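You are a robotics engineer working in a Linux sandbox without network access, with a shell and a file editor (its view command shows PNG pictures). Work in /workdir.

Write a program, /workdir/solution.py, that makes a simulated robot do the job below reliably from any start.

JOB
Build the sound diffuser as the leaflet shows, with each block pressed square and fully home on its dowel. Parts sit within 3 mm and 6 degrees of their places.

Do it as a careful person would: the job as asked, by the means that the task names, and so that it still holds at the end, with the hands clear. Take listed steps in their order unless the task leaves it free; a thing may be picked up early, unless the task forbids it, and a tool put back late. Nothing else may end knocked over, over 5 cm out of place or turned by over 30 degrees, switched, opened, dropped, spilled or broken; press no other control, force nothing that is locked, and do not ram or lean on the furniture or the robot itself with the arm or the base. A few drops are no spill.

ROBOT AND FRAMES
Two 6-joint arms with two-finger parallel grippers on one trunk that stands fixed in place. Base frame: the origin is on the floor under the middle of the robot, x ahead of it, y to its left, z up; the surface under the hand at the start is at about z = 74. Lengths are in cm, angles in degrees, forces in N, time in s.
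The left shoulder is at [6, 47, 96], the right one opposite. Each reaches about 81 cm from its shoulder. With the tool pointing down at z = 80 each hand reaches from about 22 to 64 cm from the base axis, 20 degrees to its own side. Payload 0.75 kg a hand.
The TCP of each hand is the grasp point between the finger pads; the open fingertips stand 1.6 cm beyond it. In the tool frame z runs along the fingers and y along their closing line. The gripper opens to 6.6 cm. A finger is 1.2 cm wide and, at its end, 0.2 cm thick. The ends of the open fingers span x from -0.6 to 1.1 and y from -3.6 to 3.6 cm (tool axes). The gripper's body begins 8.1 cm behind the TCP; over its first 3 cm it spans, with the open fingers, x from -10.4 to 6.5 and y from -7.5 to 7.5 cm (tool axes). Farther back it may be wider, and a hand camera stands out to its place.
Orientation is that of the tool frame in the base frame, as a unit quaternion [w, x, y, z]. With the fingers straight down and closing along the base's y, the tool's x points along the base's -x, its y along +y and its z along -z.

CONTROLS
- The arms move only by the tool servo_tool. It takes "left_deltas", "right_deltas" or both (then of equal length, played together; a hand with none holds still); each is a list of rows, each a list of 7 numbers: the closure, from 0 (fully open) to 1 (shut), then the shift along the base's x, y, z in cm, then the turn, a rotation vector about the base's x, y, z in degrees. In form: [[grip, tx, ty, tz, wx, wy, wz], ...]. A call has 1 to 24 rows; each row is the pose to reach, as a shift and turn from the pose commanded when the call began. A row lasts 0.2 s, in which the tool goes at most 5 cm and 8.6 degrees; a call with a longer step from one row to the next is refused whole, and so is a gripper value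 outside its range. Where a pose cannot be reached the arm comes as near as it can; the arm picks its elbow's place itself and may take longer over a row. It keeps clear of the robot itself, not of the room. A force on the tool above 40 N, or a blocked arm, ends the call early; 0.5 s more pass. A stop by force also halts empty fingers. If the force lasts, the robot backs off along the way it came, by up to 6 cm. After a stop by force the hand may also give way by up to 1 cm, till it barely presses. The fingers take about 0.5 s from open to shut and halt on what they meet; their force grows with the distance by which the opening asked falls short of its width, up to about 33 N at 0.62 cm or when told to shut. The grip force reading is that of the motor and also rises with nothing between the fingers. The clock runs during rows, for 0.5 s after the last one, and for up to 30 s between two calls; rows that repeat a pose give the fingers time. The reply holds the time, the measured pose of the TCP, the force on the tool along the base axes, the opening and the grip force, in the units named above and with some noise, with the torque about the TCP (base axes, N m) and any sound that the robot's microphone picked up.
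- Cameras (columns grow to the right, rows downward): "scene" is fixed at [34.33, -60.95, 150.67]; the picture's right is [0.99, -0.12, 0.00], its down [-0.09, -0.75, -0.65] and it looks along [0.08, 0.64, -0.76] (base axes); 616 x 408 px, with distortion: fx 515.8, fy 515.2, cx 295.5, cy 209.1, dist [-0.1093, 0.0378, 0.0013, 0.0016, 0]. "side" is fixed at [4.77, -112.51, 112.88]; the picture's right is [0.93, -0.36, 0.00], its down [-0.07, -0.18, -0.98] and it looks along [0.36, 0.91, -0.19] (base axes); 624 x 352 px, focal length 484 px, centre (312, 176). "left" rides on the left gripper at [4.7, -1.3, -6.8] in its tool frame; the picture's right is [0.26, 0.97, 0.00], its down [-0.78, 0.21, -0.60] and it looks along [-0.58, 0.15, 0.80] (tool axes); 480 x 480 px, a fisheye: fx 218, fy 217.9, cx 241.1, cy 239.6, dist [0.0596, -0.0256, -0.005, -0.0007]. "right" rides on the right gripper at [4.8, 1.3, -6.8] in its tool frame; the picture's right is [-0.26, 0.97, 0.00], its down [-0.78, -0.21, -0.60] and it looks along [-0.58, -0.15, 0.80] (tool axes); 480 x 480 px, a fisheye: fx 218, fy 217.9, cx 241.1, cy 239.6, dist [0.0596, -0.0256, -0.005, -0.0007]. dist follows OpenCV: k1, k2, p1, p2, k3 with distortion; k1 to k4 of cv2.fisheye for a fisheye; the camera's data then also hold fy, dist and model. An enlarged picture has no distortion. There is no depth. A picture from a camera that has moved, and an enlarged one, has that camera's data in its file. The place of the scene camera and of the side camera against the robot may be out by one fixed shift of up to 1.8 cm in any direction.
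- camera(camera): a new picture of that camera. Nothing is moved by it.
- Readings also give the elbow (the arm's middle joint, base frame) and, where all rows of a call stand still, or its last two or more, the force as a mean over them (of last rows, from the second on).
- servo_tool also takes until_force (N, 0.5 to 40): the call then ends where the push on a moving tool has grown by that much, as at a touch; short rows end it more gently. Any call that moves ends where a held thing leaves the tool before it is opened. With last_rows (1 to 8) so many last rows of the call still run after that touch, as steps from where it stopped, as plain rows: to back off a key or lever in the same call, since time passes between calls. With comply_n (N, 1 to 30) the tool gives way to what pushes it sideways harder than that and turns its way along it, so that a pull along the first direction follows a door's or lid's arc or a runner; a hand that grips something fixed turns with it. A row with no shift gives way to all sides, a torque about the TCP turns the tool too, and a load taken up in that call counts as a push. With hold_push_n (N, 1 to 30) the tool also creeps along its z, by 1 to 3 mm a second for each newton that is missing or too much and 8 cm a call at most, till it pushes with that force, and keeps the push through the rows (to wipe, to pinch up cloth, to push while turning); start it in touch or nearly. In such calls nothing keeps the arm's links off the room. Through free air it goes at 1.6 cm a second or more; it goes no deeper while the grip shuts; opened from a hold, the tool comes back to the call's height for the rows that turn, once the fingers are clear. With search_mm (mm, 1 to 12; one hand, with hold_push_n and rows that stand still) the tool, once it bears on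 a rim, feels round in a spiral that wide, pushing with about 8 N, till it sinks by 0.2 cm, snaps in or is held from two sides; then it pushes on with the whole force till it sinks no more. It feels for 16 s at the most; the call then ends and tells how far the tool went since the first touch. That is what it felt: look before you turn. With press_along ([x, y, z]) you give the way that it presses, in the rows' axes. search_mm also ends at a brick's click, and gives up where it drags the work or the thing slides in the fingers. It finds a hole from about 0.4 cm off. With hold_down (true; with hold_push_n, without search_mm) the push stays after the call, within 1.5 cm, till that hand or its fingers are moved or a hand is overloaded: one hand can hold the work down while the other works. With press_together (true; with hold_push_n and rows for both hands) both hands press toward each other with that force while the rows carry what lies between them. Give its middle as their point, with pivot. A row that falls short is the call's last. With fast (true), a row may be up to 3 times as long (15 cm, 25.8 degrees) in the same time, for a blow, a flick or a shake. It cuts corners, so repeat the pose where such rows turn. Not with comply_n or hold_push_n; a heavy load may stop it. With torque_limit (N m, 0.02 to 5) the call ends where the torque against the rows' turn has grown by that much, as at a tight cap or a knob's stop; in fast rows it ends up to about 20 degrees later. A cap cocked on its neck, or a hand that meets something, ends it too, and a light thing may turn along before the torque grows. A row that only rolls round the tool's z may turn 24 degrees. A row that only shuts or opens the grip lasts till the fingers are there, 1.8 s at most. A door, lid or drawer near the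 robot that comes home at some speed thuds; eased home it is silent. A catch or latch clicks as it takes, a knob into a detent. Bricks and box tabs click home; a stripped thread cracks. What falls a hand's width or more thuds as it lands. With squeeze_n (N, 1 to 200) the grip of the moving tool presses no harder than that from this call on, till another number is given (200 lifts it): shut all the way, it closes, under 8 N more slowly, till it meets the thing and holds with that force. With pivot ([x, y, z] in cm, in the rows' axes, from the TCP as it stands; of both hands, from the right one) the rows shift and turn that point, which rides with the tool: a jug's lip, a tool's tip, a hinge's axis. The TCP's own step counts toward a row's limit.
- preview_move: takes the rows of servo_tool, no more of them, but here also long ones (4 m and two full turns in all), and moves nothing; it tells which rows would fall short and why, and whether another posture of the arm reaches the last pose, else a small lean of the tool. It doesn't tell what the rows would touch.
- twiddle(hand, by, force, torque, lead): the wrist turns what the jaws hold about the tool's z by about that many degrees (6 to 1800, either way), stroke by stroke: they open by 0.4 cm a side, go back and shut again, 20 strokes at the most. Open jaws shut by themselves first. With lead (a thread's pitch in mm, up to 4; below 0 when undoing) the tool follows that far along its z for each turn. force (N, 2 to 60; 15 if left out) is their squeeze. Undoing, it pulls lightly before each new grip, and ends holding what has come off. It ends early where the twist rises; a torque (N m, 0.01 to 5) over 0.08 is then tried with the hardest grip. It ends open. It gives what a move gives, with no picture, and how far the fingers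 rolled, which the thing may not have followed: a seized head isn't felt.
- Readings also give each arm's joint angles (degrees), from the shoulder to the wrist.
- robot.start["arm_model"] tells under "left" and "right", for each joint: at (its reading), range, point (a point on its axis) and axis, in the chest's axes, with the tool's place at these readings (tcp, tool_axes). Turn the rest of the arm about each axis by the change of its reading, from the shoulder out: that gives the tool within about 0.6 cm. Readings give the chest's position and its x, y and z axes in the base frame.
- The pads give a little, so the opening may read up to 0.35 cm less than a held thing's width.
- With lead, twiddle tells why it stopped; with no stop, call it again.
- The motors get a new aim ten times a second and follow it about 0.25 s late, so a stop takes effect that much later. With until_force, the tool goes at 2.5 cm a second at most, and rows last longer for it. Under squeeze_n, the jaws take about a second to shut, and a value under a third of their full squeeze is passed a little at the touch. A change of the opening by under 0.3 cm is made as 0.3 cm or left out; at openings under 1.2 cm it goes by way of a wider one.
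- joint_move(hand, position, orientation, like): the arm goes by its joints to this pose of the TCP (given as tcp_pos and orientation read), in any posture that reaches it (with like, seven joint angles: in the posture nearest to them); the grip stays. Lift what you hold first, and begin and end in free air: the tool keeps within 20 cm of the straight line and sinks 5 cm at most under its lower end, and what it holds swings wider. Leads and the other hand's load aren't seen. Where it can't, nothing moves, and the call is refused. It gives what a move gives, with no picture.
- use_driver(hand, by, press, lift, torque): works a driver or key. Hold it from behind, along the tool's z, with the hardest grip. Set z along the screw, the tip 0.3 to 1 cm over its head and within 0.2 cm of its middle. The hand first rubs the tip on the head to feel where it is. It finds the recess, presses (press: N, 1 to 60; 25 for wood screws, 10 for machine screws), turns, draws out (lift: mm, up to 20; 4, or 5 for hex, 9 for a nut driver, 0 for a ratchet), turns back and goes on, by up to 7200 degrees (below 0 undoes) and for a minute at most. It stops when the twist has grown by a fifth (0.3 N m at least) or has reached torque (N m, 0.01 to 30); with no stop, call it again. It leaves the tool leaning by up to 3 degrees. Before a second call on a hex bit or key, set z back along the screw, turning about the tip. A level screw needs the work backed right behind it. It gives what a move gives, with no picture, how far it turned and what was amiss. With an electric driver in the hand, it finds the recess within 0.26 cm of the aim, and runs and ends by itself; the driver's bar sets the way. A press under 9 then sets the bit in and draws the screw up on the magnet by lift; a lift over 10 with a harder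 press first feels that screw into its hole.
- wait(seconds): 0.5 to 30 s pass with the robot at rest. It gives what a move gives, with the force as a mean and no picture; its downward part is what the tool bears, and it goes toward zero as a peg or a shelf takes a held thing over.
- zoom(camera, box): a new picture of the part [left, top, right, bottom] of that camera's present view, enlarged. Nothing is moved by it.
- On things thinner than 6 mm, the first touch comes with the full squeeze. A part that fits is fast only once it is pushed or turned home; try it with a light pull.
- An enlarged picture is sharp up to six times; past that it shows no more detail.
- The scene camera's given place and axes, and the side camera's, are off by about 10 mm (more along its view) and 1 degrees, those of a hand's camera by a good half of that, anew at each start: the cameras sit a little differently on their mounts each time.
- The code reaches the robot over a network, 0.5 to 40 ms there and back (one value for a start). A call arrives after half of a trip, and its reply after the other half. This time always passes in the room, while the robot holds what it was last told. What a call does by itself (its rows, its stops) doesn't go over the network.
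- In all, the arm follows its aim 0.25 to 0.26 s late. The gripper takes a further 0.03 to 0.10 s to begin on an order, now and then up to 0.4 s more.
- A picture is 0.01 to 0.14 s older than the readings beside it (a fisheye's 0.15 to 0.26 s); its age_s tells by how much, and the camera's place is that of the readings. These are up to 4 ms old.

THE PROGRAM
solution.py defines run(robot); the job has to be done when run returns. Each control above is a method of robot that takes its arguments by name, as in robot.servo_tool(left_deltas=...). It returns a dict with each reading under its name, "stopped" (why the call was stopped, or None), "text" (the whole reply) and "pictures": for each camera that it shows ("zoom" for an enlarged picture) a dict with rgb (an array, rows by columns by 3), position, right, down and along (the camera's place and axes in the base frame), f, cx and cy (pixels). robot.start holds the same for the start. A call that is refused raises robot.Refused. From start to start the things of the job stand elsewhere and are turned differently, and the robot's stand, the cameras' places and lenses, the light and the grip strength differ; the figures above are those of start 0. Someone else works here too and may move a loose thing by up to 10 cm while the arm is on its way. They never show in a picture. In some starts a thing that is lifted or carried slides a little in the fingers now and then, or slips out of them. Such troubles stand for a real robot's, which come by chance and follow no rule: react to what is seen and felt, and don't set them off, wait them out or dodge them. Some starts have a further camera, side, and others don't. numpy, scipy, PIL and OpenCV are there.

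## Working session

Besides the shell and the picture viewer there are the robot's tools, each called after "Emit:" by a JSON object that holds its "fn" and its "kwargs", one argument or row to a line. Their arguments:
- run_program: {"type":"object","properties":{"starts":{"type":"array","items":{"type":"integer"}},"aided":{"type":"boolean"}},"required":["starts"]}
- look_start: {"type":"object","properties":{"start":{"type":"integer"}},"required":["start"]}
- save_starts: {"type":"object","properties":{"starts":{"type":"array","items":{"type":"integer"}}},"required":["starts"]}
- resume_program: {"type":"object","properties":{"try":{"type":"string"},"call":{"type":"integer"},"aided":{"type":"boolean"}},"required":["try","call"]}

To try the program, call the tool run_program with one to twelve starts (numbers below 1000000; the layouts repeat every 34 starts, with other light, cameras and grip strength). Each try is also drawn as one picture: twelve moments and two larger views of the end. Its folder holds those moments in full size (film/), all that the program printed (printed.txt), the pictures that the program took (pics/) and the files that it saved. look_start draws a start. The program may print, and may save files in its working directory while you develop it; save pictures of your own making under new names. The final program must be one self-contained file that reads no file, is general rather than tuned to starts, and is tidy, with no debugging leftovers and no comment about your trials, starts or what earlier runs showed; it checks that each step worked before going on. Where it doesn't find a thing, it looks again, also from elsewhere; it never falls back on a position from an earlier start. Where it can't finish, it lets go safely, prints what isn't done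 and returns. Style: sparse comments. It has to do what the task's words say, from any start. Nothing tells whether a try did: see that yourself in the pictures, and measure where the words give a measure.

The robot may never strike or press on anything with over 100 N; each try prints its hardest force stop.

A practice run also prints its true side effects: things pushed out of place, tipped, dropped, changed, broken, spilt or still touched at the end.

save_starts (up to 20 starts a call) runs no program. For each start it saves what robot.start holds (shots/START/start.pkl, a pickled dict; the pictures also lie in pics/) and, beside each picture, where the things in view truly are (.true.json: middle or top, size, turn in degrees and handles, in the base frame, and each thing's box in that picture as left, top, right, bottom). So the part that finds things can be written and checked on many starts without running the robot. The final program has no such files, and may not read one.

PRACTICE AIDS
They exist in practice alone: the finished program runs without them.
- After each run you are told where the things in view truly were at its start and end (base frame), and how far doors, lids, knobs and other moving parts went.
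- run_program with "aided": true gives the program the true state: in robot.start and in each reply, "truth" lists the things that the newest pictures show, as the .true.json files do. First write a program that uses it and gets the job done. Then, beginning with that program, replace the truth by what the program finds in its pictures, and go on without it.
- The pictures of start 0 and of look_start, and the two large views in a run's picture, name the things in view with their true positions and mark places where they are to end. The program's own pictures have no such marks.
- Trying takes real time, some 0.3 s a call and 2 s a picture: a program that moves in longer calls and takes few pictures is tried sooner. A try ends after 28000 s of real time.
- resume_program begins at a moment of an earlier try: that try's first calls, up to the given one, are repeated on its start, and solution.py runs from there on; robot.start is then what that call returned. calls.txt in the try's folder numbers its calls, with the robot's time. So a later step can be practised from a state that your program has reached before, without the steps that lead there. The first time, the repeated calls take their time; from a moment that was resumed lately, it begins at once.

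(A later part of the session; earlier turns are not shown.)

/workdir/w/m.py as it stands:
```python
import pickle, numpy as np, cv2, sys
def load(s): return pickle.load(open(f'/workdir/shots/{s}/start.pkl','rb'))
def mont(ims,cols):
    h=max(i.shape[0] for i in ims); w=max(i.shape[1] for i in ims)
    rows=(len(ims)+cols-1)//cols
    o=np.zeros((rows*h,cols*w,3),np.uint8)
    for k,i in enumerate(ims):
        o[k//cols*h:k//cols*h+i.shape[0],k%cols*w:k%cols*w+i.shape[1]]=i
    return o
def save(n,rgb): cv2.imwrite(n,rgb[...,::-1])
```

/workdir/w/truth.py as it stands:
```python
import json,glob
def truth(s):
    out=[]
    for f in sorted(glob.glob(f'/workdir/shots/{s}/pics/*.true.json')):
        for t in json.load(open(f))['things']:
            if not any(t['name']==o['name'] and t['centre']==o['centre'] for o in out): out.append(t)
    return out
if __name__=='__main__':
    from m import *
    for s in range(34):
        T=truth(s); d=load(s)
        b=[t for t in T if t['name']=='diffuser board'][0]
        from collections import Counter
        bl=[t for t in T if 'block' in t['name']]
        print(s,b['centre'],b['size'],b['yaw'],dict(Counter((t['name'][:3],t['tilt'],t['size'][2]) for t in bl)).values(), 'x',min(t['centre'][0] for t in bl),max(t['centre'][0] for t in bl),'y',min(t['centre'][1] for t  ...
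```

```bash
cd /workdir; ls runs/003_start0 runs/003_start0/*/; cat runs/003_start0/calls.txt; head -c 2500 runs/003_start0/printed.txt; cd w; python3 -c "
from m import *
import glob
fs=sorted(glob.glob('../runs/003_start0/pics/*zoom*.png'))
print(fs)
save('a.png',mont([cv2.imread(f)[...,::-1] for f in fs[:7]],3))
"
```

```text
runs/003_start0:
calls.txt
film
film.png
pics
printed.txt
solution.py

runs/003_start0/film/:
00_0s.png
01_0s.png
02_0s.png
03_0s.png
04_0s.png
05_0s.png
06_0s.png
07_0s.png
08_0s.png
09_0s.png
10_0s.png
11_0s.png

runs/003_start0/pics/:
000_left.json
000_left.png
000_right.json
000_right.png
000_scene.json
000_scene.png
000_side.json
000_side.png
001_zoom.json
001_zoom.png
002_zoom.json
002_zoom.png
003_zoom.json
003_zoom.png
004_zoom.json
004_zoom.png
005_zoom.json
005_zoom.png
006_zoom.json
006_zoom.png
007_zoom.json
007_zoom.png
008_zoom.json
008_zoom.png
1 0.1 s zoom
2 0.1 s zoom
3 0.1 s zoom
4 0.1 s zoom
5 0.1 s zoom
6 0.1 s zoom
7 0.1 s zoom
8 0.2 s zoom
{'position': array([ 34.33, -60.95, 150.67]), 'right': array([ 0.9924, -0.1233,  0.    ]), 'down': array([-0.0938, -0.7548, -0.6493]), 'along': array([ 0.0801,  0.6443, -0.7606]), 'f': 1312.1, 'cx': -241.4, 'cy': 535.7, 'age_s': 0.097, 'rgb': (411, 616, 3)} 2.54 times; it has an f, cx and cy of its own
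{'position': array([ 34.33, -60.95, 150.67]), 'right': array([ 0.9924, -0.1233,  0.    ]), 'down': array([-0.0938, -0.7548, -0.6493]), 'along': array([ 0.0801,  0.6443, -0.7606]), 'f': 1270.4, 'cx': -223.3, 'cy': 178.0, 'age_s': 0.107, 'rgb': (411, 616, 3)} 2.46 times; it has an f, cx and cy of its own
{'position': array([ 34.33, -60.95, 150.67]), 'right': array([ 0.9924, -0.1233,  0.    ]), 'down': array([-0.0938, -0.7548, -0.6493]), 'along': array([ 0.0801,  0.6443, -0.7606]), 'f': 1911.2, 'cx': 141.9, 'cy': 145.9, 'age_s': 0.05, 'rgb': (411, 616, 3)} 3.71 times; it has an f, cx and cy of its own
{'position': array([ 27.13, -13.99, 111.32]), 'right': array([ 0.2538,  0.9672, -0.0112]), 'down': array([ 0.7804, -0.1978,  0.5932]), 'along': array([ 0.5715, -0.1592, -0.805 ]), 'f': 399.5, 'cx': -22.1, 'cy': -75.1, 'age_s': 0.199, 'rgb': (480, 480, 3)} 1.83 times; it has an f, cx and cy of its own
{'position': array([ 28.84,  10.12, 111.16]), 'right': array([-0.2556,  0.9668,  0.0102]), 'down': array([0.7803, 0.2001, 0.5926]), 'along': array([ 0.5709,  0.1594, -0.8055]), 'f': 111.9, 'cx': 239.8, 'cy': 239.8, 'age_s': 0.169, 'rgb': (480, 480, 3)} 0.51 times; it has an f, cx and cy of its own
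[{'name': 'diffuser board', 'centre': [48.9, -1.5, 75.7], 'size': [19.1, 19.2, 3.5], 'yaw': -90.0, 'tilt': 0, 'foot_top_z': [74.0, 77.5]}, {'name': 'cream block', 'centre': [48.8, -17.8, 75.5], 'size': [4.0, 4.0, 3.0], 'yaw': 75.0, 'tilt': 0, 'foot_top_z': [74.0, 77.0]}, {'name': 'cream block', 'centre': [29.3, -10.8, 75.5], 'size': [4.0, 4.0, 3.0], 'yaw': -103.0, 'tilt': 0, 'foot_top_z': [74.0, 77.0]}, {'name': 'cream block', 'centre': [35.7, -10.8, 75.5], 'size': [4.0, 4.0, 3.0], 'yaw': 87.0, 'tilt': 0, 'foot_top_z': [74.0, 77.0]}, {'name': 'cream block', 'centre': [38.6, 23.5, 75.5], 'size': [4.0, 4.0, 3.0], 'yaw': -7.0, 'tilt': 0, 'foot_top_z': [74.0, 77.0]}, {'name': 'teal block', 'centre': [50.4, -25.0, 76.0], 'size': [4.0, 4.0, 6.0], 'yaw': -85.0, 'tilt': 90, 'foot_top_z': [74.0, 78.0]}, {'name': 'teal block', 'centre': [31.1, 22.5, 76.0], 'size': [4.0, 4.0, 6.0], 'yaw': 17.0, 'tilt': 90, 'foot_top_z': [74.0, 78.0]}, {'name': 'teal block', 'centre': [60.2, 23.9, 76.0]['../runs/003_start0/pics/001_zoom.png', '../runs/003_start0/pics/002_zoom.png', '../runs/003_start0/pics/003_zoom.png', '../runs/003_start0/pics/004_zoom.png', '../runs/003_start0/pics/005_zoom.png', '../runs/003_start0/pics/006_zoom.png', '../runs/003_start0/pics/007_zoom.png', '../runs/003_start0/pics/008_zoom.png']
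```

View /workdir/w/a.png

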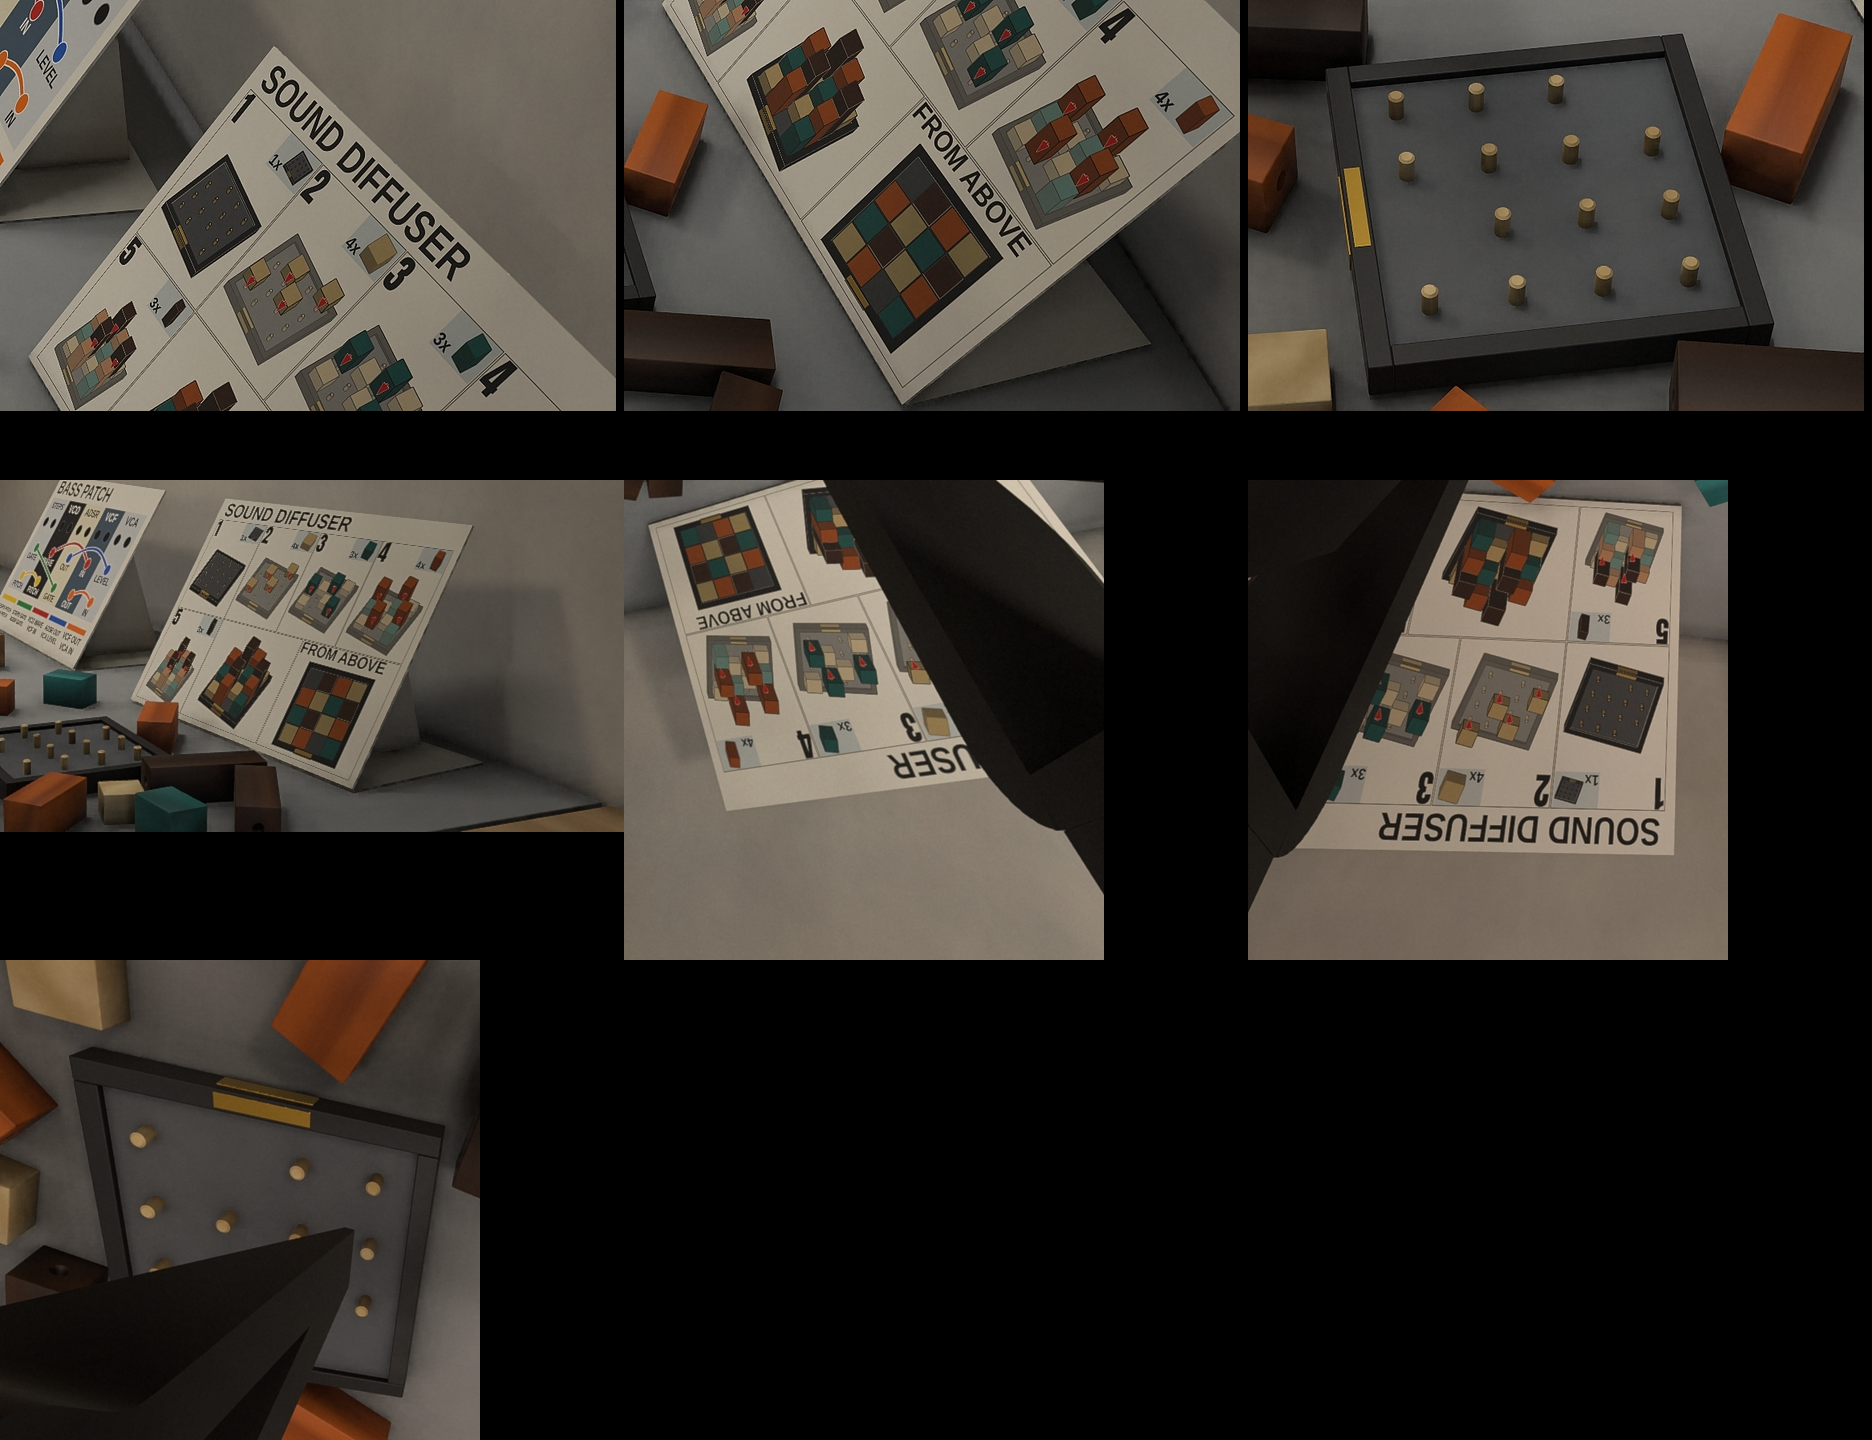

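```bash
cd /workdir/w; python3 -c "
from truth import *
import numpy as np
for s in range(34):
    T=truth(s)
    b=[t for t in T if t['name']=='diffuser board'][0]
    bl=[t for t in T if 'block' in t['name']]
    D=lambda c:min(np.hypot(c[0]-6,c[1]-47),np.hypot(c[0]-6,c[1]+47))
    a=np.radians(b['yaw']); R=np.array([[np.cos(a),-np.sin(a)],[np.sin(a),np.cos(a)]])
    cells=[np.array(b['centre'][:2])+R@np.array([(c-1.5)*4.15,(1.5-r)*4.15]) for r in range(4) for c in range(4) if (r,c) not in((0,0),(3,2))]
    print(s,'cells %.0f..%.0f'%(min(map(D,cells)),max(map(D,cells))),' '.join('%s%.0f'%(t['name'][0],D(t['centre'])) for t in sorted(bl,key=lambda t:-D(t['centre']))), [(t['name'],t['tilt'],t['foot_top_z']) for t in bl if t['tilt'] not in (0,90) or (t['tilt']==0)!=(t['name'][0]=='c')])
"
python3 -c "
from m import *
ims=[]
for s in range(34):
    d=load(s); ims.append(np.hstack([d['pictures'][k]['rgb'][250:440,a:b] for k,a,b in (('right',220,420),('left',60,260))])[::-1,::-1])
save('a.png',mont(ims,5))
"
```

```text
0 cells 54..68 o72 b62 t59 b58 c52 o51 t50 o47 c47 b46 o46 c43 c40 t35 []
1 cells 51..66 c73 o67 o62 b58 b56 o55 c55 t50 t48 c45 c43 t42 o34 b33 []
2 cells 47..62 o69 t64 t61 c57 c54 b51 o51 o51 b42 t42 b40 o39 c36 c33 [('orange block', 0, [74.0, 83.0])]
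3 cells 54..68 b70 o68 b66 o61 o58 t55 c53 t50 t50 c47 o44 c43 c40 b40 []
4 cells 49..67 b73 b66 c61 o61 b55 o51 t50 c48 t47 o45 c45 c41 o33 t27 []
5 cells 53..68 b72 o67 b59 c57 o55 c52 t47 b46 t46 o46 t40 o39 c35 c30 [('teal block', 0, [74.0, 80.0])]
6 cells 54..68 b71 o64 t59 o59 b57 o54 c51 c50 t50 c43 c43 b43 t40 o34 []
7 cells 53..65 b70 o64 o59 o55 t54 o51 b47 c46 t44 c44 c38 b38 t35 c30 []
8 cells 60..72 o68 b67 c65 b59 t56 c52 c51 t51 b49 o47 o46 c46 t38 o34 []
9 cells 50..65 t70 c63 t59 b59 o52 o51 o49 b48 o45 c45 b44 t39 c34 c31 []
10 cells 50..65 o62 o60 t59 c54 b53 c51 t50 b48 t45 c45 c42 o37 o37 b31 []
11 cells 54..68 b73 t64 b62 o56 b52 o51 o51 c47 c46 t45 c45 c44 o36 t35 [('orange block', 0, [74.0, 83.0])]
12 cells 54..68 o72 o67 b66 b58 c55 t54 c53 c48 o46 o46 b43 t42 t41 c37 []
13 cells 52..67 o68 b60 o57 b55 t55 b49 c48 o46 c45 c40 t38 c38 t32 o29 []
14 cells 60..73 o71 t65 b65 c59 b58 o58 o55 t54 c53 c49 c48 t45 b42 o35 []
15 cells 43..58 c72 t68 t66 b66 o63 b59 t57 o52 o49 b49 c41 c38 o33 c31 []
16 cells 49..66 b71 o64 c59 b55 t54 o53 o51 t49 t46 b45 c44 o42 c33 c25 []
17 cells 47..62 t72 c63 c62 o62 b56 o56 c53 o47 c47 t45 o43 t39 b38 b30 []
18 cells 51..65 o69 b69 b61 o56 b55 t51 o50 c49 o47 t47 t44 c41 c41 c39 [('brown block', 0, [74.0, 86.0])]
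19 cells 53..67 t70 b60 c59 t58 o54 o51 o50 b48 t46 c41 o40 c40 b31 c28 []
20 cells 56..71 b72 b69 c66 c55 c54 t53 t50 c49 t48 o46 o46 o43 o39 b38 []
21 cells 59..75 o63 b62 c62 b53 c53 o52 t50 o50 c49 o45 b43 c42 t40 t32 [('orange block', 0, [74.0, 83.0])]
22 cells 58..73 b65 o65 b62 t59 b55 t51 t51 o49 c49 c44 o43 c43 c37 o33 [('orange block', 0, [74.0, 83.0])]
23 cells 54..68 t70 o66 b57 c55 t54 c52 o49 o49 b47 o44 c43 b40 c33 t27 []
24 cells 58..74 b68 t67 c62 o59 o57 c52 c51 b49 b48 o48 o42 c42 t35 t35 [('teal block', 0, [74.0, 80.0])]
25 cells 54..68 o66 b61 b60 c59 t52 o51 c49 o48 c47 o45 c43 t40 t40 b31 []
26 cells 54..68 o76 o70 b66 c63 b54 b52 t51 o51 c49 o46 t42 c41 t40 c32 [('teal block', 0, [74.0, 80.0]), ('orange block', 0, [74.0, 83.0])]
27 cells 56..71 b67 o64 t63 b62 c57 c54 o53 b52 t51 o51 c47 c45 o43 t37 [('orange block', 0, [74.0, 83.0])]
28 cells 50..65 o70 o69 b64 c58 b55 o54 c52 c49 c48 t46 t44 b43 t43 o33 []
29 cells 47..62 t73 t69 o64 o62 c61 b57 o53 c50 o50 t49 b41 b40 c38 c32 [('orange block', 0, [74.0, 83.0])]
30 cells 54..68 c70 o65 t64 o62 c57 b55 o52 b49 t49 t48 b45 o44 c43 c35 []
31 cells 50..65 c68 o63 o59 t55 b54 t52 c51 o49 b48 t43 b41 o34 c33 c30 [('orange block', 0, [74.0, 83.0]), ('brown block', 0, [74.0, 86.0])]
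32 cells 57..71 o67 o67 b63 t57 c56 b55 c51 o50 t49 t48 b48 o47 c40 c36 [('teal block', 0, [74.0, 80.0])]
33 cells 44..59 o71 t70 o62 b57 c54 o53 o52 t48 c48 c43 c40 b38 b34 t28 []
```

View /workdir/w/a.png

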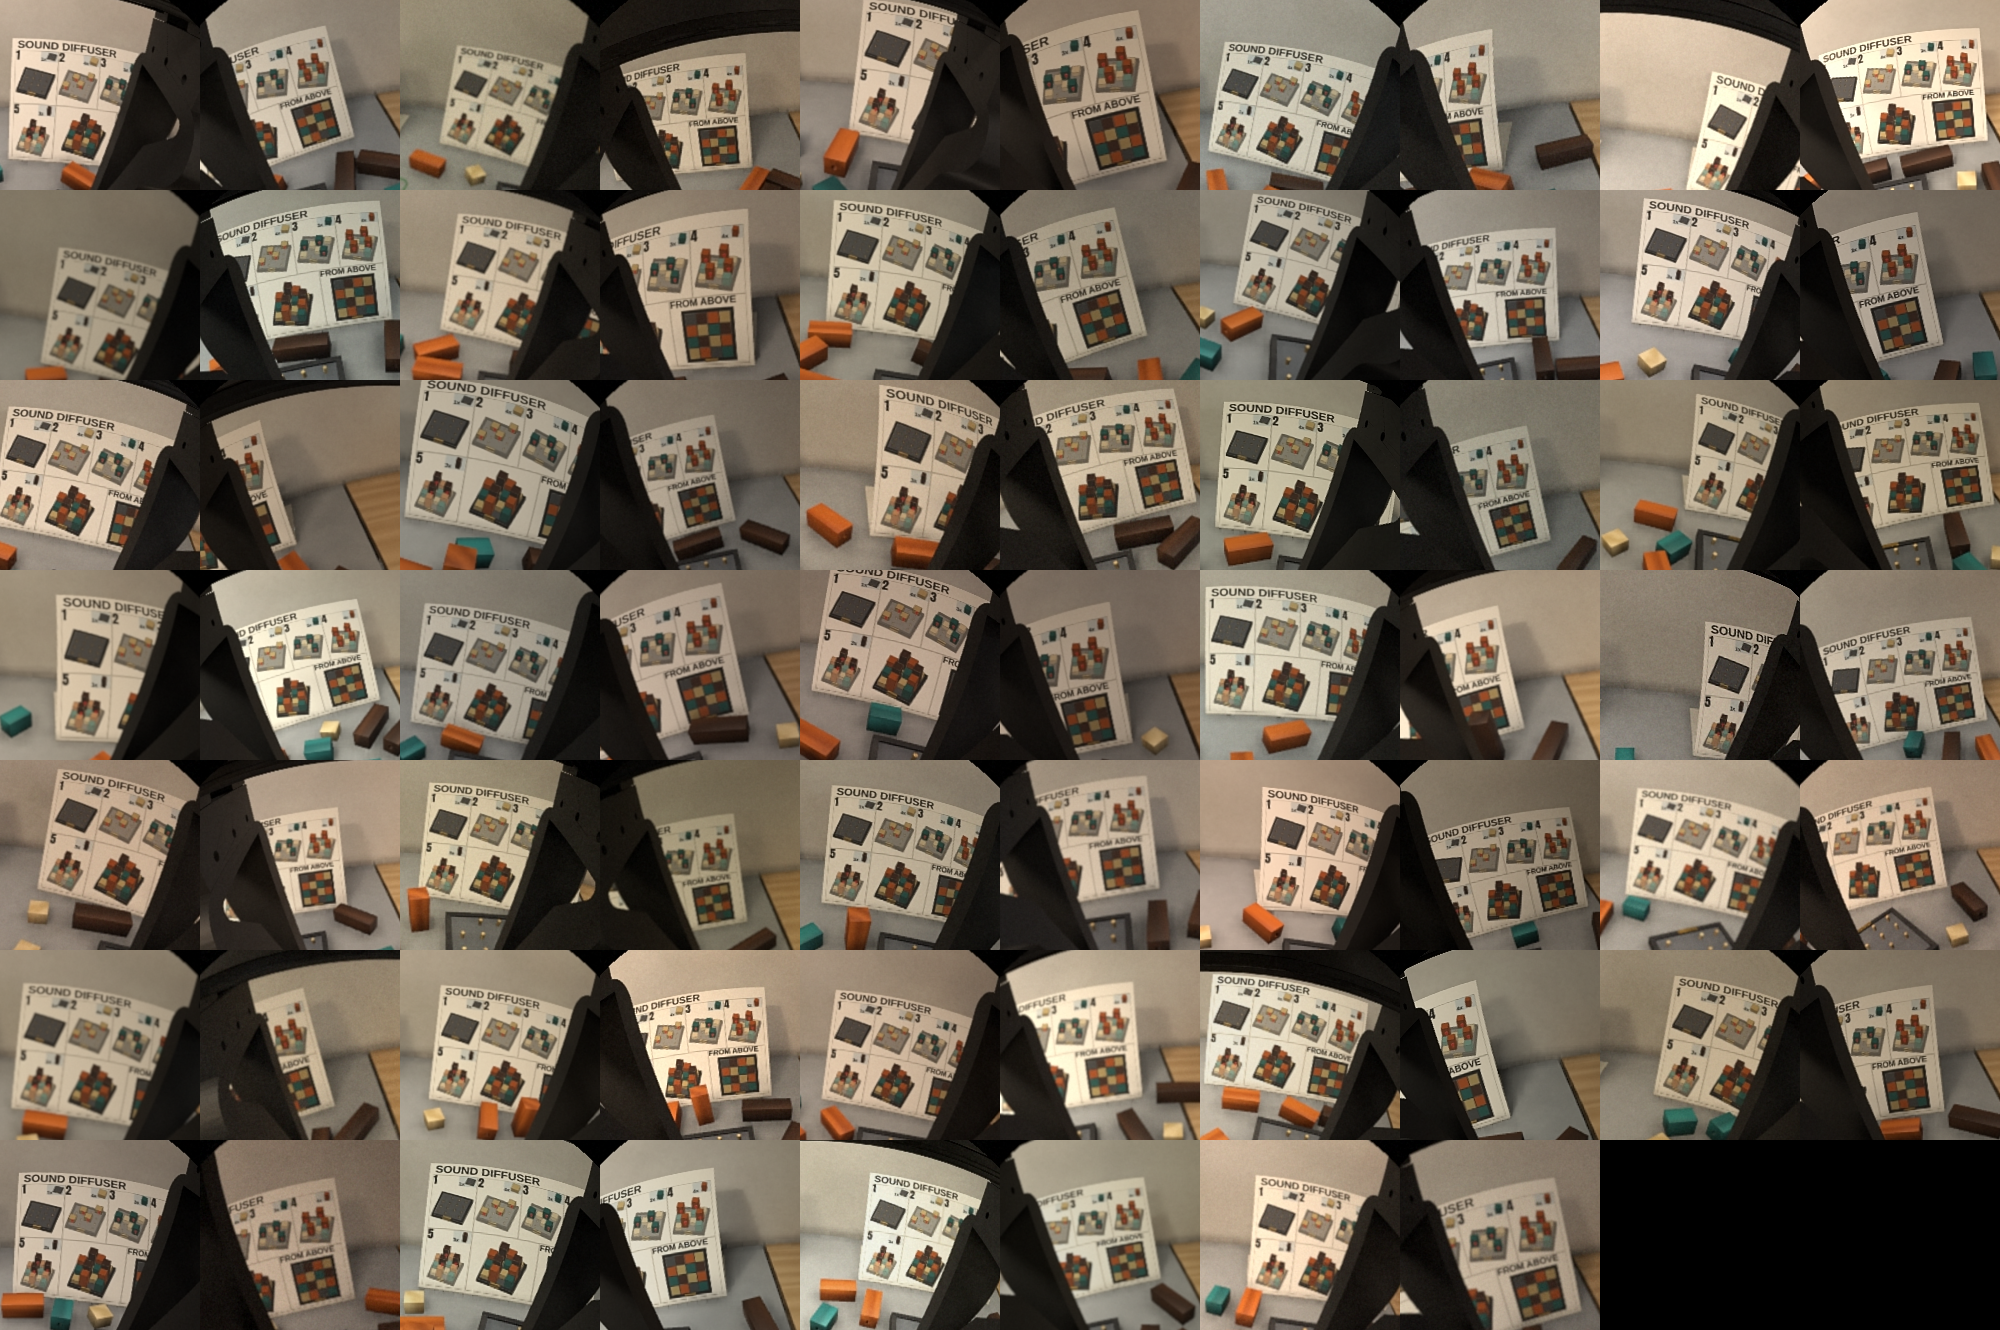

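```bash
cd /workdir; cat > solution.py <<'E'
import numpy as np, cv2, time
from scipy.spatial.transform import Rotation as Rot
def show(n,r,t0):
    print('##',n,'real %.2f'%(time.time()-t0),'stopped',r.get('stopped'),list(r.get('pictures',{})), [k for k in r])
    print(r['text'])
def run(robot):
    t=time.time(); r=robot.servo_tool(right_deltas=[[0,2*i/2,0,-i,0,0,0] for i in range(1,11)]); show('servo',r,t)
    t=time.time(); r=robot.wait(seconds=1); show('wait',r,t)
    t=time.time(); r=robot.camera(camera='right'); show('cam',r,t)
    t=time.time(); r=robot.camera(camera='scene'); show('cam',r,t)
    t=time.time(); r=robot.zoom(camera='right',box=[200,100,400,300]); show('zoom',r,t)
    t=time.time(); r=robot.preview_move(right_deltas=[[0,10,10,-10,0,0,0],[0,20,15,-10,0,0,0]]); show('prev',r,t)
    for k in range(6):
        t=time.time(); r=robot.servo_tool(right_deltas=[[0,0.1,0,0,0,0,0]]); print(time.time()-t,r['clock'],r['right_tcp_pos'],r['right_orientation'],r['right_joint angles'],r['right_wrist_force'])
    for k in range(6):
        t=time.time(); r=robot.servo_tool(right_deltas=[[0,-0.1,0,0,0,0,0]]); print(time.time()-t,r['clock'],r['right_tcp_pos'],r['right_orientation'],r['right_joint angles'],r['right_wrist_force'])
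    for k in range(6):
        t=time.time(); r=robot.servo_tool(right_deltas=[[0,0,0,0.1,0,0,0]]); print(time.time()-t,r['clock'],r['right_tcp_pos'],r['right_orientation'],r['right_joint angles'],r['right_wrist_force'])
    for k in range(6):
        t=time.time(); r=robot.servo_tool(right_deltas=[[0,0,0,-0.1,0,0,0]]); print(time.time()-t,r['clock'],r['right_tcp_pos'],r['right_orientation'],r['right_joint angles'],r['right_wrist_force'])
    t=time.time(); r=robot.joint_move(hand='left',position=[35,25,95],orientation=[0,1,0,0]); show('jm',r,t)
    t=time.time(); r=robot.servo_tool(right_deltas=[[1,0,0,0,0,0,0]]); show('close',r,t)
    r=robot.camera(camera='right')
    r=robot.camera(camera='left')
    r=robot.camera(camera='scene')
E
```

```text
(no output)
```

Emit:
{"fn": "run_program", "kwargs": {
  "starts": [0]
}}

```text
start 0: the program ran to its end; ended at 26 s after 35 calls; force stops 0; side effects: none; picture: runs/004_start0/film.png
truly, at the start (base frame, cm): diffuser board middle [48.9, -1.5, 75.7], turned -90.0 degrees; cream block middle [48.8, -17.8, 75.5], turned 75.0 degrees; cream block middle [29.3, -10.8, 75.5], turned -103.0 degrees; cream block middle [35.7, -10.8, 75.5], turned 87.0 degrees; cream block middle [38.6, 23.5, 75.5], turned -7.0 degrees; teal block middle [50.4, -25.0, 76.0], turned -85.0 degrees; teal block middle [31.1, 22.5, 76.0], turned 17.0 degrees; teal block middle [60.2, 23.9, 76.0], turned -53.0 degrees; orange block middle [47.7, 24.9, 76.0], turned -33.0 degrees; orange block middle [41.0, -17.9, 76.0], turned -139.0 degrees; orange block middle [32.5, 3.3, 76.0], turned 151.0 degrees; orange block middle [62.7, 2.6, 76.0], turned -109.0 degrees; brown block middle [36.0, 12.1, 76.0], turned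 -11.0 degrees; brown block middle [58.9, -15.6, 76.0], turned -12.0 degrees; brown block middle [59.6, -24.6, 76.0], turned 60.0 degrees; green plug middle [38.1, 30.5, 74.6], turned -90.0 degrees
truly, at the end (base frame, cm): diffuser board middle [48.9, -1.5, 75.7], turned -90.0 degrees; cream block middle [48.8, -17.8, 75.5], turned 75.0 degrees; cream block middle [29.3, -10.8, 75.5], turned -103.0 degrees; cream block middle [35.7, -10.8, 75.5], turned 87.0 degrees; cream block middle [38.6, 23.5, 75.5], turned -7.0 degrees; teal block middle [50.4, -25.0, 76.0], turned -85.0 degrees; teal block middle [31.1, 22.5, 76.0], turned 17.0 degrees; teal block middle [60.2, 23.9, 76.0], turned -53.0 degrees; orange block middle [47.7, 24.9, 76.0], turned -33.0 degrees; orange block middle [41.0, -17.9, 76.0], turned -139.0 degrees; orange block middle [32.5, 3.3, 76.0], turned 151.0 degrees; orange block middle [62.7, 2.6, 76.0], turned -109.0 degrees; brown block middle [36.0, 12.1, 76.0], turned -11.0 degrees; brown block middle [58.9, -15.6, 76.0], turned -12.0 degrees; brown block middle [59.6, -24.6, 76.0], turned 60.0 degrees; green plug middle [38.1, 30.5, 74.6], turned -90.0 degrees
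26.2, 0.0, 75.2, 0.1, 79.5, 41.0] [3.7, 2.5, 1.9]
## jm real 1.98 stopped None [] ['stopped', 'text', 'clock', 'left_tcp_pos', 'left_orientation', 'left_wrist_force', 'left_torque', 'left_finger_gap', 'left_finger_force', 'left_joint angles', 'left_elbow', 'right_tcp_pos', 'right_orientation', 'right_wrist_force', 'right_torque', 'right_finger_gap', 'right_finger_force', 'right_joint angles', 'right_elbow', 'chest position', 'chest axes', 'pictures']
clock: 24.2
left_tcp_pos: [34.88, 25.0, 93.78]
left_orientation: [-0.013, 1.0, 0.002, -0.015]
left_wrist_force: [8.7, -6.9, -0.2]
left_torque: [0.07, 0.24, 0.02]
left_finger_gap: 6.6
left_finger_force: 0.1
left_joint angles: [37.4, 6.6, 0.0, 105.8, -0.2, 69.9, -142.4]
left_elbow: [13.4, 41.31, 125.1]
right_tcp_pos: [41.84, -15.58, 94.3]
right_orientation: [-0.006, -0.002, 1.0, -0.005]
right_wrist_force: [2.7, 2.0, 1.9]
right_torque: [-0.14, 0.14, -0.02]
right_finger_gap: 6.6
right_finger_force: 0.0
right_joint angles: [41.2, 26.2, 0.0, 75.3, 0.1, 79.4, 41.0]
right_elbow: [19.99, -34.7, 120.28]
chest position: [-0.02, -0.01, 96.01]
chest axes: [[1.0, 0.0, 0.0], [0.0, 1.0, 0.0], [0.0, 0.0, 1.0]]
## close real 0.70 stopped None [] ['stopped', 'text', 'clock', 'left_tcp_pos', 'left_orientation', 'left_wrist_force', 'left_mean force', 'left_torque', 'left_finger_gap', 'left_finger_force', 'left_joint angles', 'left_elbow', 'right_tcp_pos', 'right_orientation', 'right_wrist_force', 'right_mean force', 'right_torque', 'right_finger_gap', 'right_finger_force', 'right_joint angles', 'right_elbow', "right joints allow a turn about the tool's z of", 'chest position', 'chest axes', 'pictures']
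clock: 25.6
left_tcp_pos: [34.85, 25.04, 93.77]
left_orientation: [-0.013, 1.0, 0.002, -0.015]
left_wrist_force: [8.7, -6.1, -0.1]
left_mean force: [8.67, -6.6, 0.06]
left_torque: [0.11, 0.23, 0.04]
left_finger_gap: 6.6
left_finger_force: 0.1
left_joint angles: [37.4, 6.5, 0.0, 105.9, -0.2, 69.8, -142.4]
left_elbow: [13.41, 41.4, 125.11]
right_tcp_pos: [41.86, -15.52, 94.21]
right_orientation: [-0.004, -0.002, 1.0, -0.004]
right_wrist_force: [5.1, 3.8, 2.4]
right_mean force: [5.37, 4.26, 2.45]
right_torque: [-0.02, 0.12, 0.01]
right_finger_gap: 0.0
right_finger_force: 25.4
right_joint angles: [41.3, 26.2, 0.0, 75.5, 0.1, 79.0, 41.0]
right_elbow: [19.99, -34.7, 120.28]
right joints allow a turn about the tool's z of: [130.0, -210.0]
chest position: [-0.02, -0.01, 96.01]
chest axes: [[1.0, 0.0, 0.0], [0.0, 1.0, 0.0], [0.0, 0.0, 1.0]]
```

```bash
cd /workdir; d=$(ls -d runs/* | tail -1); cat $d/printed.txt; ls $d/pics | tr '\n' ' '
```

```text
## servo real 1.36 stopped None [] ['stopped', 'text', 'clock', 'left_tcp_pos', 'left_orientation', 'left_wrist_force', 'left_torque', 'left_finger_gap', 'left_finger_force', 'left_joint angles', 'left_elbow', 'right_tcp_pos', 'right_orientation', 'right_wrist_force', 'right_torque', 'right_finger_gap', 'right_finger_force', 'right_joint angles', 'right_elbow', "right joints allow a turn about the tool's z of", 'chest position', 'chest axes', 'pictures']
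clock: 2.5
left_tcp_pos: [33.5, 11.44, 104.4]
left_orientation: [-0.003, 0.0, 1.0, 0.004]
left_wrist_force: [0.6, -2.2, 2.1]
left_torque: [0.17, 0.14, 0.01]
left_finger_gap: 6.6
left_finger_force: 0.0
left_joint angles: [52.3, 18.6, 0.0, 67.8, 0.1, 94.2, 52.2]
left_elbow: [15.31, 35.02, 122.51]
right_tcp_pos: [41.33, -15.68, 94.68]
right_orientation: [-0.006, -0.001, 1.0, -0.005]
right_wrist_force: [-10.6, -9.4, -2.4]
right_torque: [-0.21, 0.14, 0.02]
right_finger_gap: 6.6
right_finger_force: 0.0
right_joint angles: [41.6, 25.2, 0.0, 76.3, 0.0, 79.5, 41.4]
right_elbow: [19.58, -34.97, 120.59]
right joints allow a turn about the tool's z of: [130.0, -210.0]
chest position: [-0.02, -0.01, 96.01]
chest axes: [[1.0, 0.0, 0.0], [0.0, 1.0, 0.0], [0.0, 0.0, 1.0]]
## wait real 0.76 stopped None [] ['stopped', 'text', 'clock', 'left_tcp_pos', 'left_orientation', 'left_wrist_force', 'left_mean force', 'left_torque', 'left_finger_gap', 'left_finger_force', 'left_joint angles', 'left_elbow', 'right_tcp_pos', 'right_orientation', 'right_wrist_force', 'right_mean force', 'right_torque', 'right_finger_gap', 'right_finger_force', 'right_joint angles', 'right_elbow', 'chest position', 'chest axes', 'pictures']
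clock: 4.0
left_tcp_pos: [33.5, 11.44, 104.39]
left_orientation: [-0.003, 0.0, 1.0, 0.004]
left_wrist_force: [1.0, -2.3, 2.1]
left_mean force: [1.39, -1.88, 1.84]
left_torque: [0.17, 0.14, 0.0]
left_finger_gap: 6.6
left_finger_force: 0.0
left_joint angles: [52.3, 18.6, 0.0, 67.8, 0.1, 94.2, 52.2]
left_elbow: [15.31, 35.02, 122.51]
right_tcp_pos: [41.43, -15.62, 94.64]
right_orientation: [-0.005, -0.001, 1.0, -0.005]
right_wrist_force: [-9.8, -7.7, -1.1]
right_mean force: [-10.13, -8.09, -1.9]
right_torque: [-0.14, 0.13, 0.0]
right_finger_gap: 6.6
right_finger_force: 0.1
right_joint angles: [41.5, 25.3, 0.0, 76.1, 0.0, 79.4, 41.4]
right_elbow: [19.6, -34.88, 120.62]
chest position: [-0.02, -0.01, 96.01]
chest axes: [[1.0, 0.0, 0.0], [0.0, 1.0, 0.0], [0.0, 0.0, 1.0]]
## cam real 0.77 stopped None ['right'] ['stopped', 'text', 'taken', 'pictures']
taken
## cam real 0.44 stopped None ['scene'] ['stopped', 'text', 'taken', 'pictures']
taken
## zoom real 0.40 stopped None ['zoom'] ['stopped', 'text', '1.76 times; it has an f, cx and cy of its own', 'pictures']
1.76 times; it has an f, cx and cy of its own
## prev real 0.12 stopped None [] ['stopped', 'text', 'right hand would fall short', 'pictures']
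right hand would fall short: row 1, 2 (row 1: joint 2 at its end (1 is at the shoulder); short by 2.5 cm and 0.0 degrees; no clear posture reaches the last pose from here)
0.4169504642486572 4.8 [41.45, -15.61, 94.62] [-0.005, -0.001, 1.0, -0.005] [41.5, 25.4, 0.0, 76.1, 0.0, 79.4, 41.4] [-10.1, -8.6, -2.3]
0.4264228343963623 5.5 [41.73, -15.56, 94.7] [-0.004, -0.001, 1.0, -0.004] [41.4, 25.6, 0.0, 75.5, 0.0, 79.4, 41.2] [-11.4, -9.4, -3.1]
0.4348621368408203 6.2 [41.84, -15.55, 94.66] [-0.004, -0.001, 1.0, -0.004] [41.3, 25.8, 0.0, 75.3, 0.0, 79.5, 41.1] [-10.8, -8.8, -3.2]
0.4294562339782715 6.9 [41.92, -15.6, 94.63] [-0.004, -0.001, 1.0, -0.004] [41.2, 25.9, 0.0, 75.2, 0.0, 79.5, 41.0] [-11.7, -9.6, -3.4]
0.4241054058074951 7.6 [42.02, -15.5, 94.6] [-0.004, -0.001, 1.0, -0.004] [41.2, 26.2, 0.0, 74.8, 0.0, 79.6, 41.0] [-10.9, -10.2, -2.9]
0.42559027671813965 8.3 [42.08, -15.53, 94.68] [-0.004, -0.001, 1.0, -0.003] [41.1, 26.2, 0.0, 74.6, 0.0, 79.7, 40.9] [-10.6, -9.1, -3.2]
0.4014005661010742 9.1 [42.09, -15.53, 94.69] [-0.004, -0.001, 1.0, -0.003] [41.1, 26.3, 0.0, 74.5, 0.0, 79.7, 40.9] [-6.1, -4.9, -0.2]
0.4192085266113281 9.8 [42.1, -15.52, 94.69] [-0.004, -0.001, 1.0, -0.003] [41.1, 26.3, 0.0, 74.5, 0.0, 79.8, 40.9] [-3.5, -3.3, -0.7]
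0.6671576499938965 10.5 [42.09, -15.52, 94.68] [-0.004, -0.001, 1.0, -0.003] [41.1, 26.3, 0.0, 74.5, 0.0, 79.7, 40.9] [1.7, 1.3, 2.6]
0.4280259609222412 11.2 [42.08, -15.54, 94.61] [-0.004, -0.001, 1.0, -0.003] [41.1, 26.3, 0.0, 74.6, 0.0, 79.7, 40.9] [5.3, 4.4, 3.0]
0.40511536598205566 11.9 [42.06, -15.55, 94.6] [-0.004, -0.001, 1.0, -0.003] [41.1, 26.3, 0.0, 74.7, 0.0, 79.7, 40.9] [5.4, 4.3, 3.2]
0.4782249927520752 12.6 [41.96, -15.62, 94.39] [-0.005, -0.001, 1.0, -0.005] [41.1, 26.3, 0.0, 75.1, 0.0, 79.5, 40.9] [7.0, 5.5, 2.0]
0.4431490898132324 13.3 [41.92, -15.61, 94.36] [-0.006, -0.001, 1.0, -0.005] [41.1, 26.3, 0.0, 75.1, 0.0, 79.5, 40.9] [6.3, 6.0, 2.1]
0.4624958038330078 14.0 [41.91, -15.62, 94.35] [-0.006, -0.001, 1.0, -0.005] [41.1, 26.3, 0.0, 75.2, 0.0, 79.5, 40.9] [6.7, 5.0, 1.9]
0.45362401008605957 14.7 [41.88, -15.64, 94.35] [-0.007, -0.001, 1.0, -0.006] [41.1, 26.3, 0.0, 75.2, 0.0, 79.6, 40.9] [-0.4, -0.8, -1.7]
0.40613555908203125 15.4 [41.84, -15.64, 94.36] [-0.008, -0.001, 1.0, -0.006] [41.2, 26.3, 0.0, 75.2, 0.0, 79.7, 40.9] [-0.4, -0.6, -2.2]
0.6470437049865723 16.1 [41.79, -15.7, 94.38] [-0.009, -0.002, 1.0, -0.008] [41.2, 26.3, 0.0, 75.2, 0.0, 79.9, 40.9] [-3.9, -2.8, -2.9]
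0.43085503578186035 16.8 [41.75, -15.73, 94.4] [-0.01, -0.002, 1.0, -0.009] [41.2, 26.2, 0.0, 75.1, 0.0, 80.1, 40.9] [-4.8, -4.9, -3.7]
0.4276242256164551 17.5 [41.76, -15.72, 94.42] [-0.01, -0.002, 1.0, -0.008] [41.2, 26.2, 0.0, 75.1, 0.0, 80.1, 40.9] [-0.1, -0.4, -1.7]
0.42348480224609375 18.2 [41.76, -15.71, 94.43] [-0.01, -0.002, 1.0, -0.008] [41.2, 26.2, 0.0, 75.1, 0.0, 80.1, 41.0] [0.6, 0.1, -1.0]
0.4408543109893799 18.9 [41.82, -15.65, 94.43] [-0.008, -0.002, 1.0, -0.006] [41.2, 26.2, 0.0, 75.1, 0.0, 79.9, 41.0] [3.1, 2.1, 2.0]
0.4096109867095947 19.6 [41.84, -15.63, 94.39] [-0.007, -0.002, 1.0, -0.006] [41.2, 26.2, 0.0, 75.1, 0.0, 79.8, 41.0] [-0.4, -0.2, 0.0]
0.40404653549194336 20.4 [41.89, -15.58, 94.35] [-0.006, -0.002, 1.0, -0.005] [41.2, 26.2, 0.0, 75.2, 0.1, 79.5, 41.0] [6.5, 5.5, 3.1]
0.43192005157470703 21.1 [41.88, -15.58, 94.34] [-0.006, -0.002, 1.0, -0.005] [41.2, 26.2, 0.0, 75.2, 0.1, 79.5, 41.0] [3.7, 2.5, 1.9]
## jm real 1.98 stopped None [] ['stopped', 'text', 'clock', 'left_tcp_pos', 'left_orientation', 'left_wrist_force', 'left_torque', 'left_finger_gap', 'left_finger_force', 'left_joint angles', 'left_elbow', 'right_tcp_pos', 'right_orientation', 'right_wrist_force', 'right_torque', 'right_finger_gap', 'right_finger_force', 'right_joint angles', 'right_elbow', 'chest position', 'chest axes', 'pictures']
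clock: 24.2
left_tcp_pos: [34.88, 25.0, 93.78]
left_orientation: [-0.013, 1.0, 0.002, -0.015]
left_wrist_force: [8.7, -6.9, -0.2]
left_torque: [0.07, 0.24, 0.02]
left_finger_gap: 6.6
left_finger_force: 0.1
left_joint angles: [37.4, 6.6, 0.0, 105.8, -0.2, 69.9, -142.4]
left_elbow: [13.4, 41.31, 125.1]
right_tcp_pos: [41.84, -15.58, 94.3]
right_orientation: [-0.006, -0.002, 1.0, -0.005]
right_wrist_force: [2.7, 2.0, 1.9]
right_torque: [-0.14, 0.14, -0.02]
right_finger_gap: 6.6
right_finger_force: 0.0
right_joint angles: [41.2, 26.2, 0.0, 75.3, 0.1, 79.4, 41.0]
right_elbow: [19.99, -34.7, 120.28]
chest position: [-0.02, -0.01, 96.01]
chest axes: [[1.0, 0.0, 0.0], [0.0, 1.0, 0.0], [0.0, 0.0, 1.0]]
## close real 0.70 stopped None [] ['stopped', 'text', 'clock', 'left_tcp_pos', 'left_orientation', 'left_wrist_force', 'left_mean force', 'left_torque', 'left_finger_gap', 'left_finger_force', 'left_joint angles', 'left_elbow', 'right_tcp_pos', 'right_orientation', 'right_wrist_force', 'right_mean force', 'right_torque', 'right_finger_gap', 'right_finger_force', 'right_joint angles', 'right_elbow', "right joints allow a turn about the tool's z of", 'chest position', 'chest axes', 'pictures']
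clock: 25.6
left_tcp_pos: [34.85, 25.04, 93.77]
left_orientation: [-0.013, 1.0, 0.002, -0.015]
left_wrist_force: [8.7, -6.1, -0.1]
left_mean force: [8.67, -6.6, 0.06]
left_torque: [0.11, 0.23, 0.04]
left_finger_gap: 6.6
left_finger_force: 0.1
left_joint angles: [37.4, 6.5, 0.0, 105.9, -0.2, 69.8, -142.4]
left_elbow: [13.41, 41.4, 125.11]
right_tcp_pos: [41.86, -15.52, 94.21]
right_orientation: [-0.004, -0.002, 1.0, -0.004]
right_wrist_force: [5.1, 3.8, 2.4]
right_mean force: [5.37, 4.26, 2.45]
right_torque: [-0.02, 0.12, 0.01]
right_finger_gap: 0.0
right_finger_force: 25.4
right_joint angles: [41.3, 26.2, 0.0, 75.5, 0.1, 79.0, 41.0]
right_elbow: [19.99, -34.7, 120.28]
right joints allow a turn about the tool's z of: [130.0, -210.0]
chest position: [-0.02, -0.01, 96.01]
chest axes: [[1.0, 0.0, 0.0], [0.0, 1.0, 0.0], [0.0, 0.0, 1.0]]
000_left.json 000_left.png 000_right.json 000_right.png 000_scene.json 000_scene.png 000_side.json 000_side.png 003_right.json 003_right.png 004_scene.json 004_scene.png 005_zoom.json 005_zoom.png 036_right.json 036_right.png 037_left.json 037_left.png 038_scene.json 038_scene.png 
```

```bash
cd /workdir/w; python3 -c "
from m import *
d='../runs/004_start0/pics/'
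I=[cv2.imread(d+f)[...,::-1] for f in ['003_right.png','036_right.png','037_left.png','038_scene.png']]
save('a.png',mont([cv2.resize(i,None,fx=1.5,fy=1.5,interpolation=cv2.INTER_CUBIC) for i in I],2))
"
```

```text
(no output)
```

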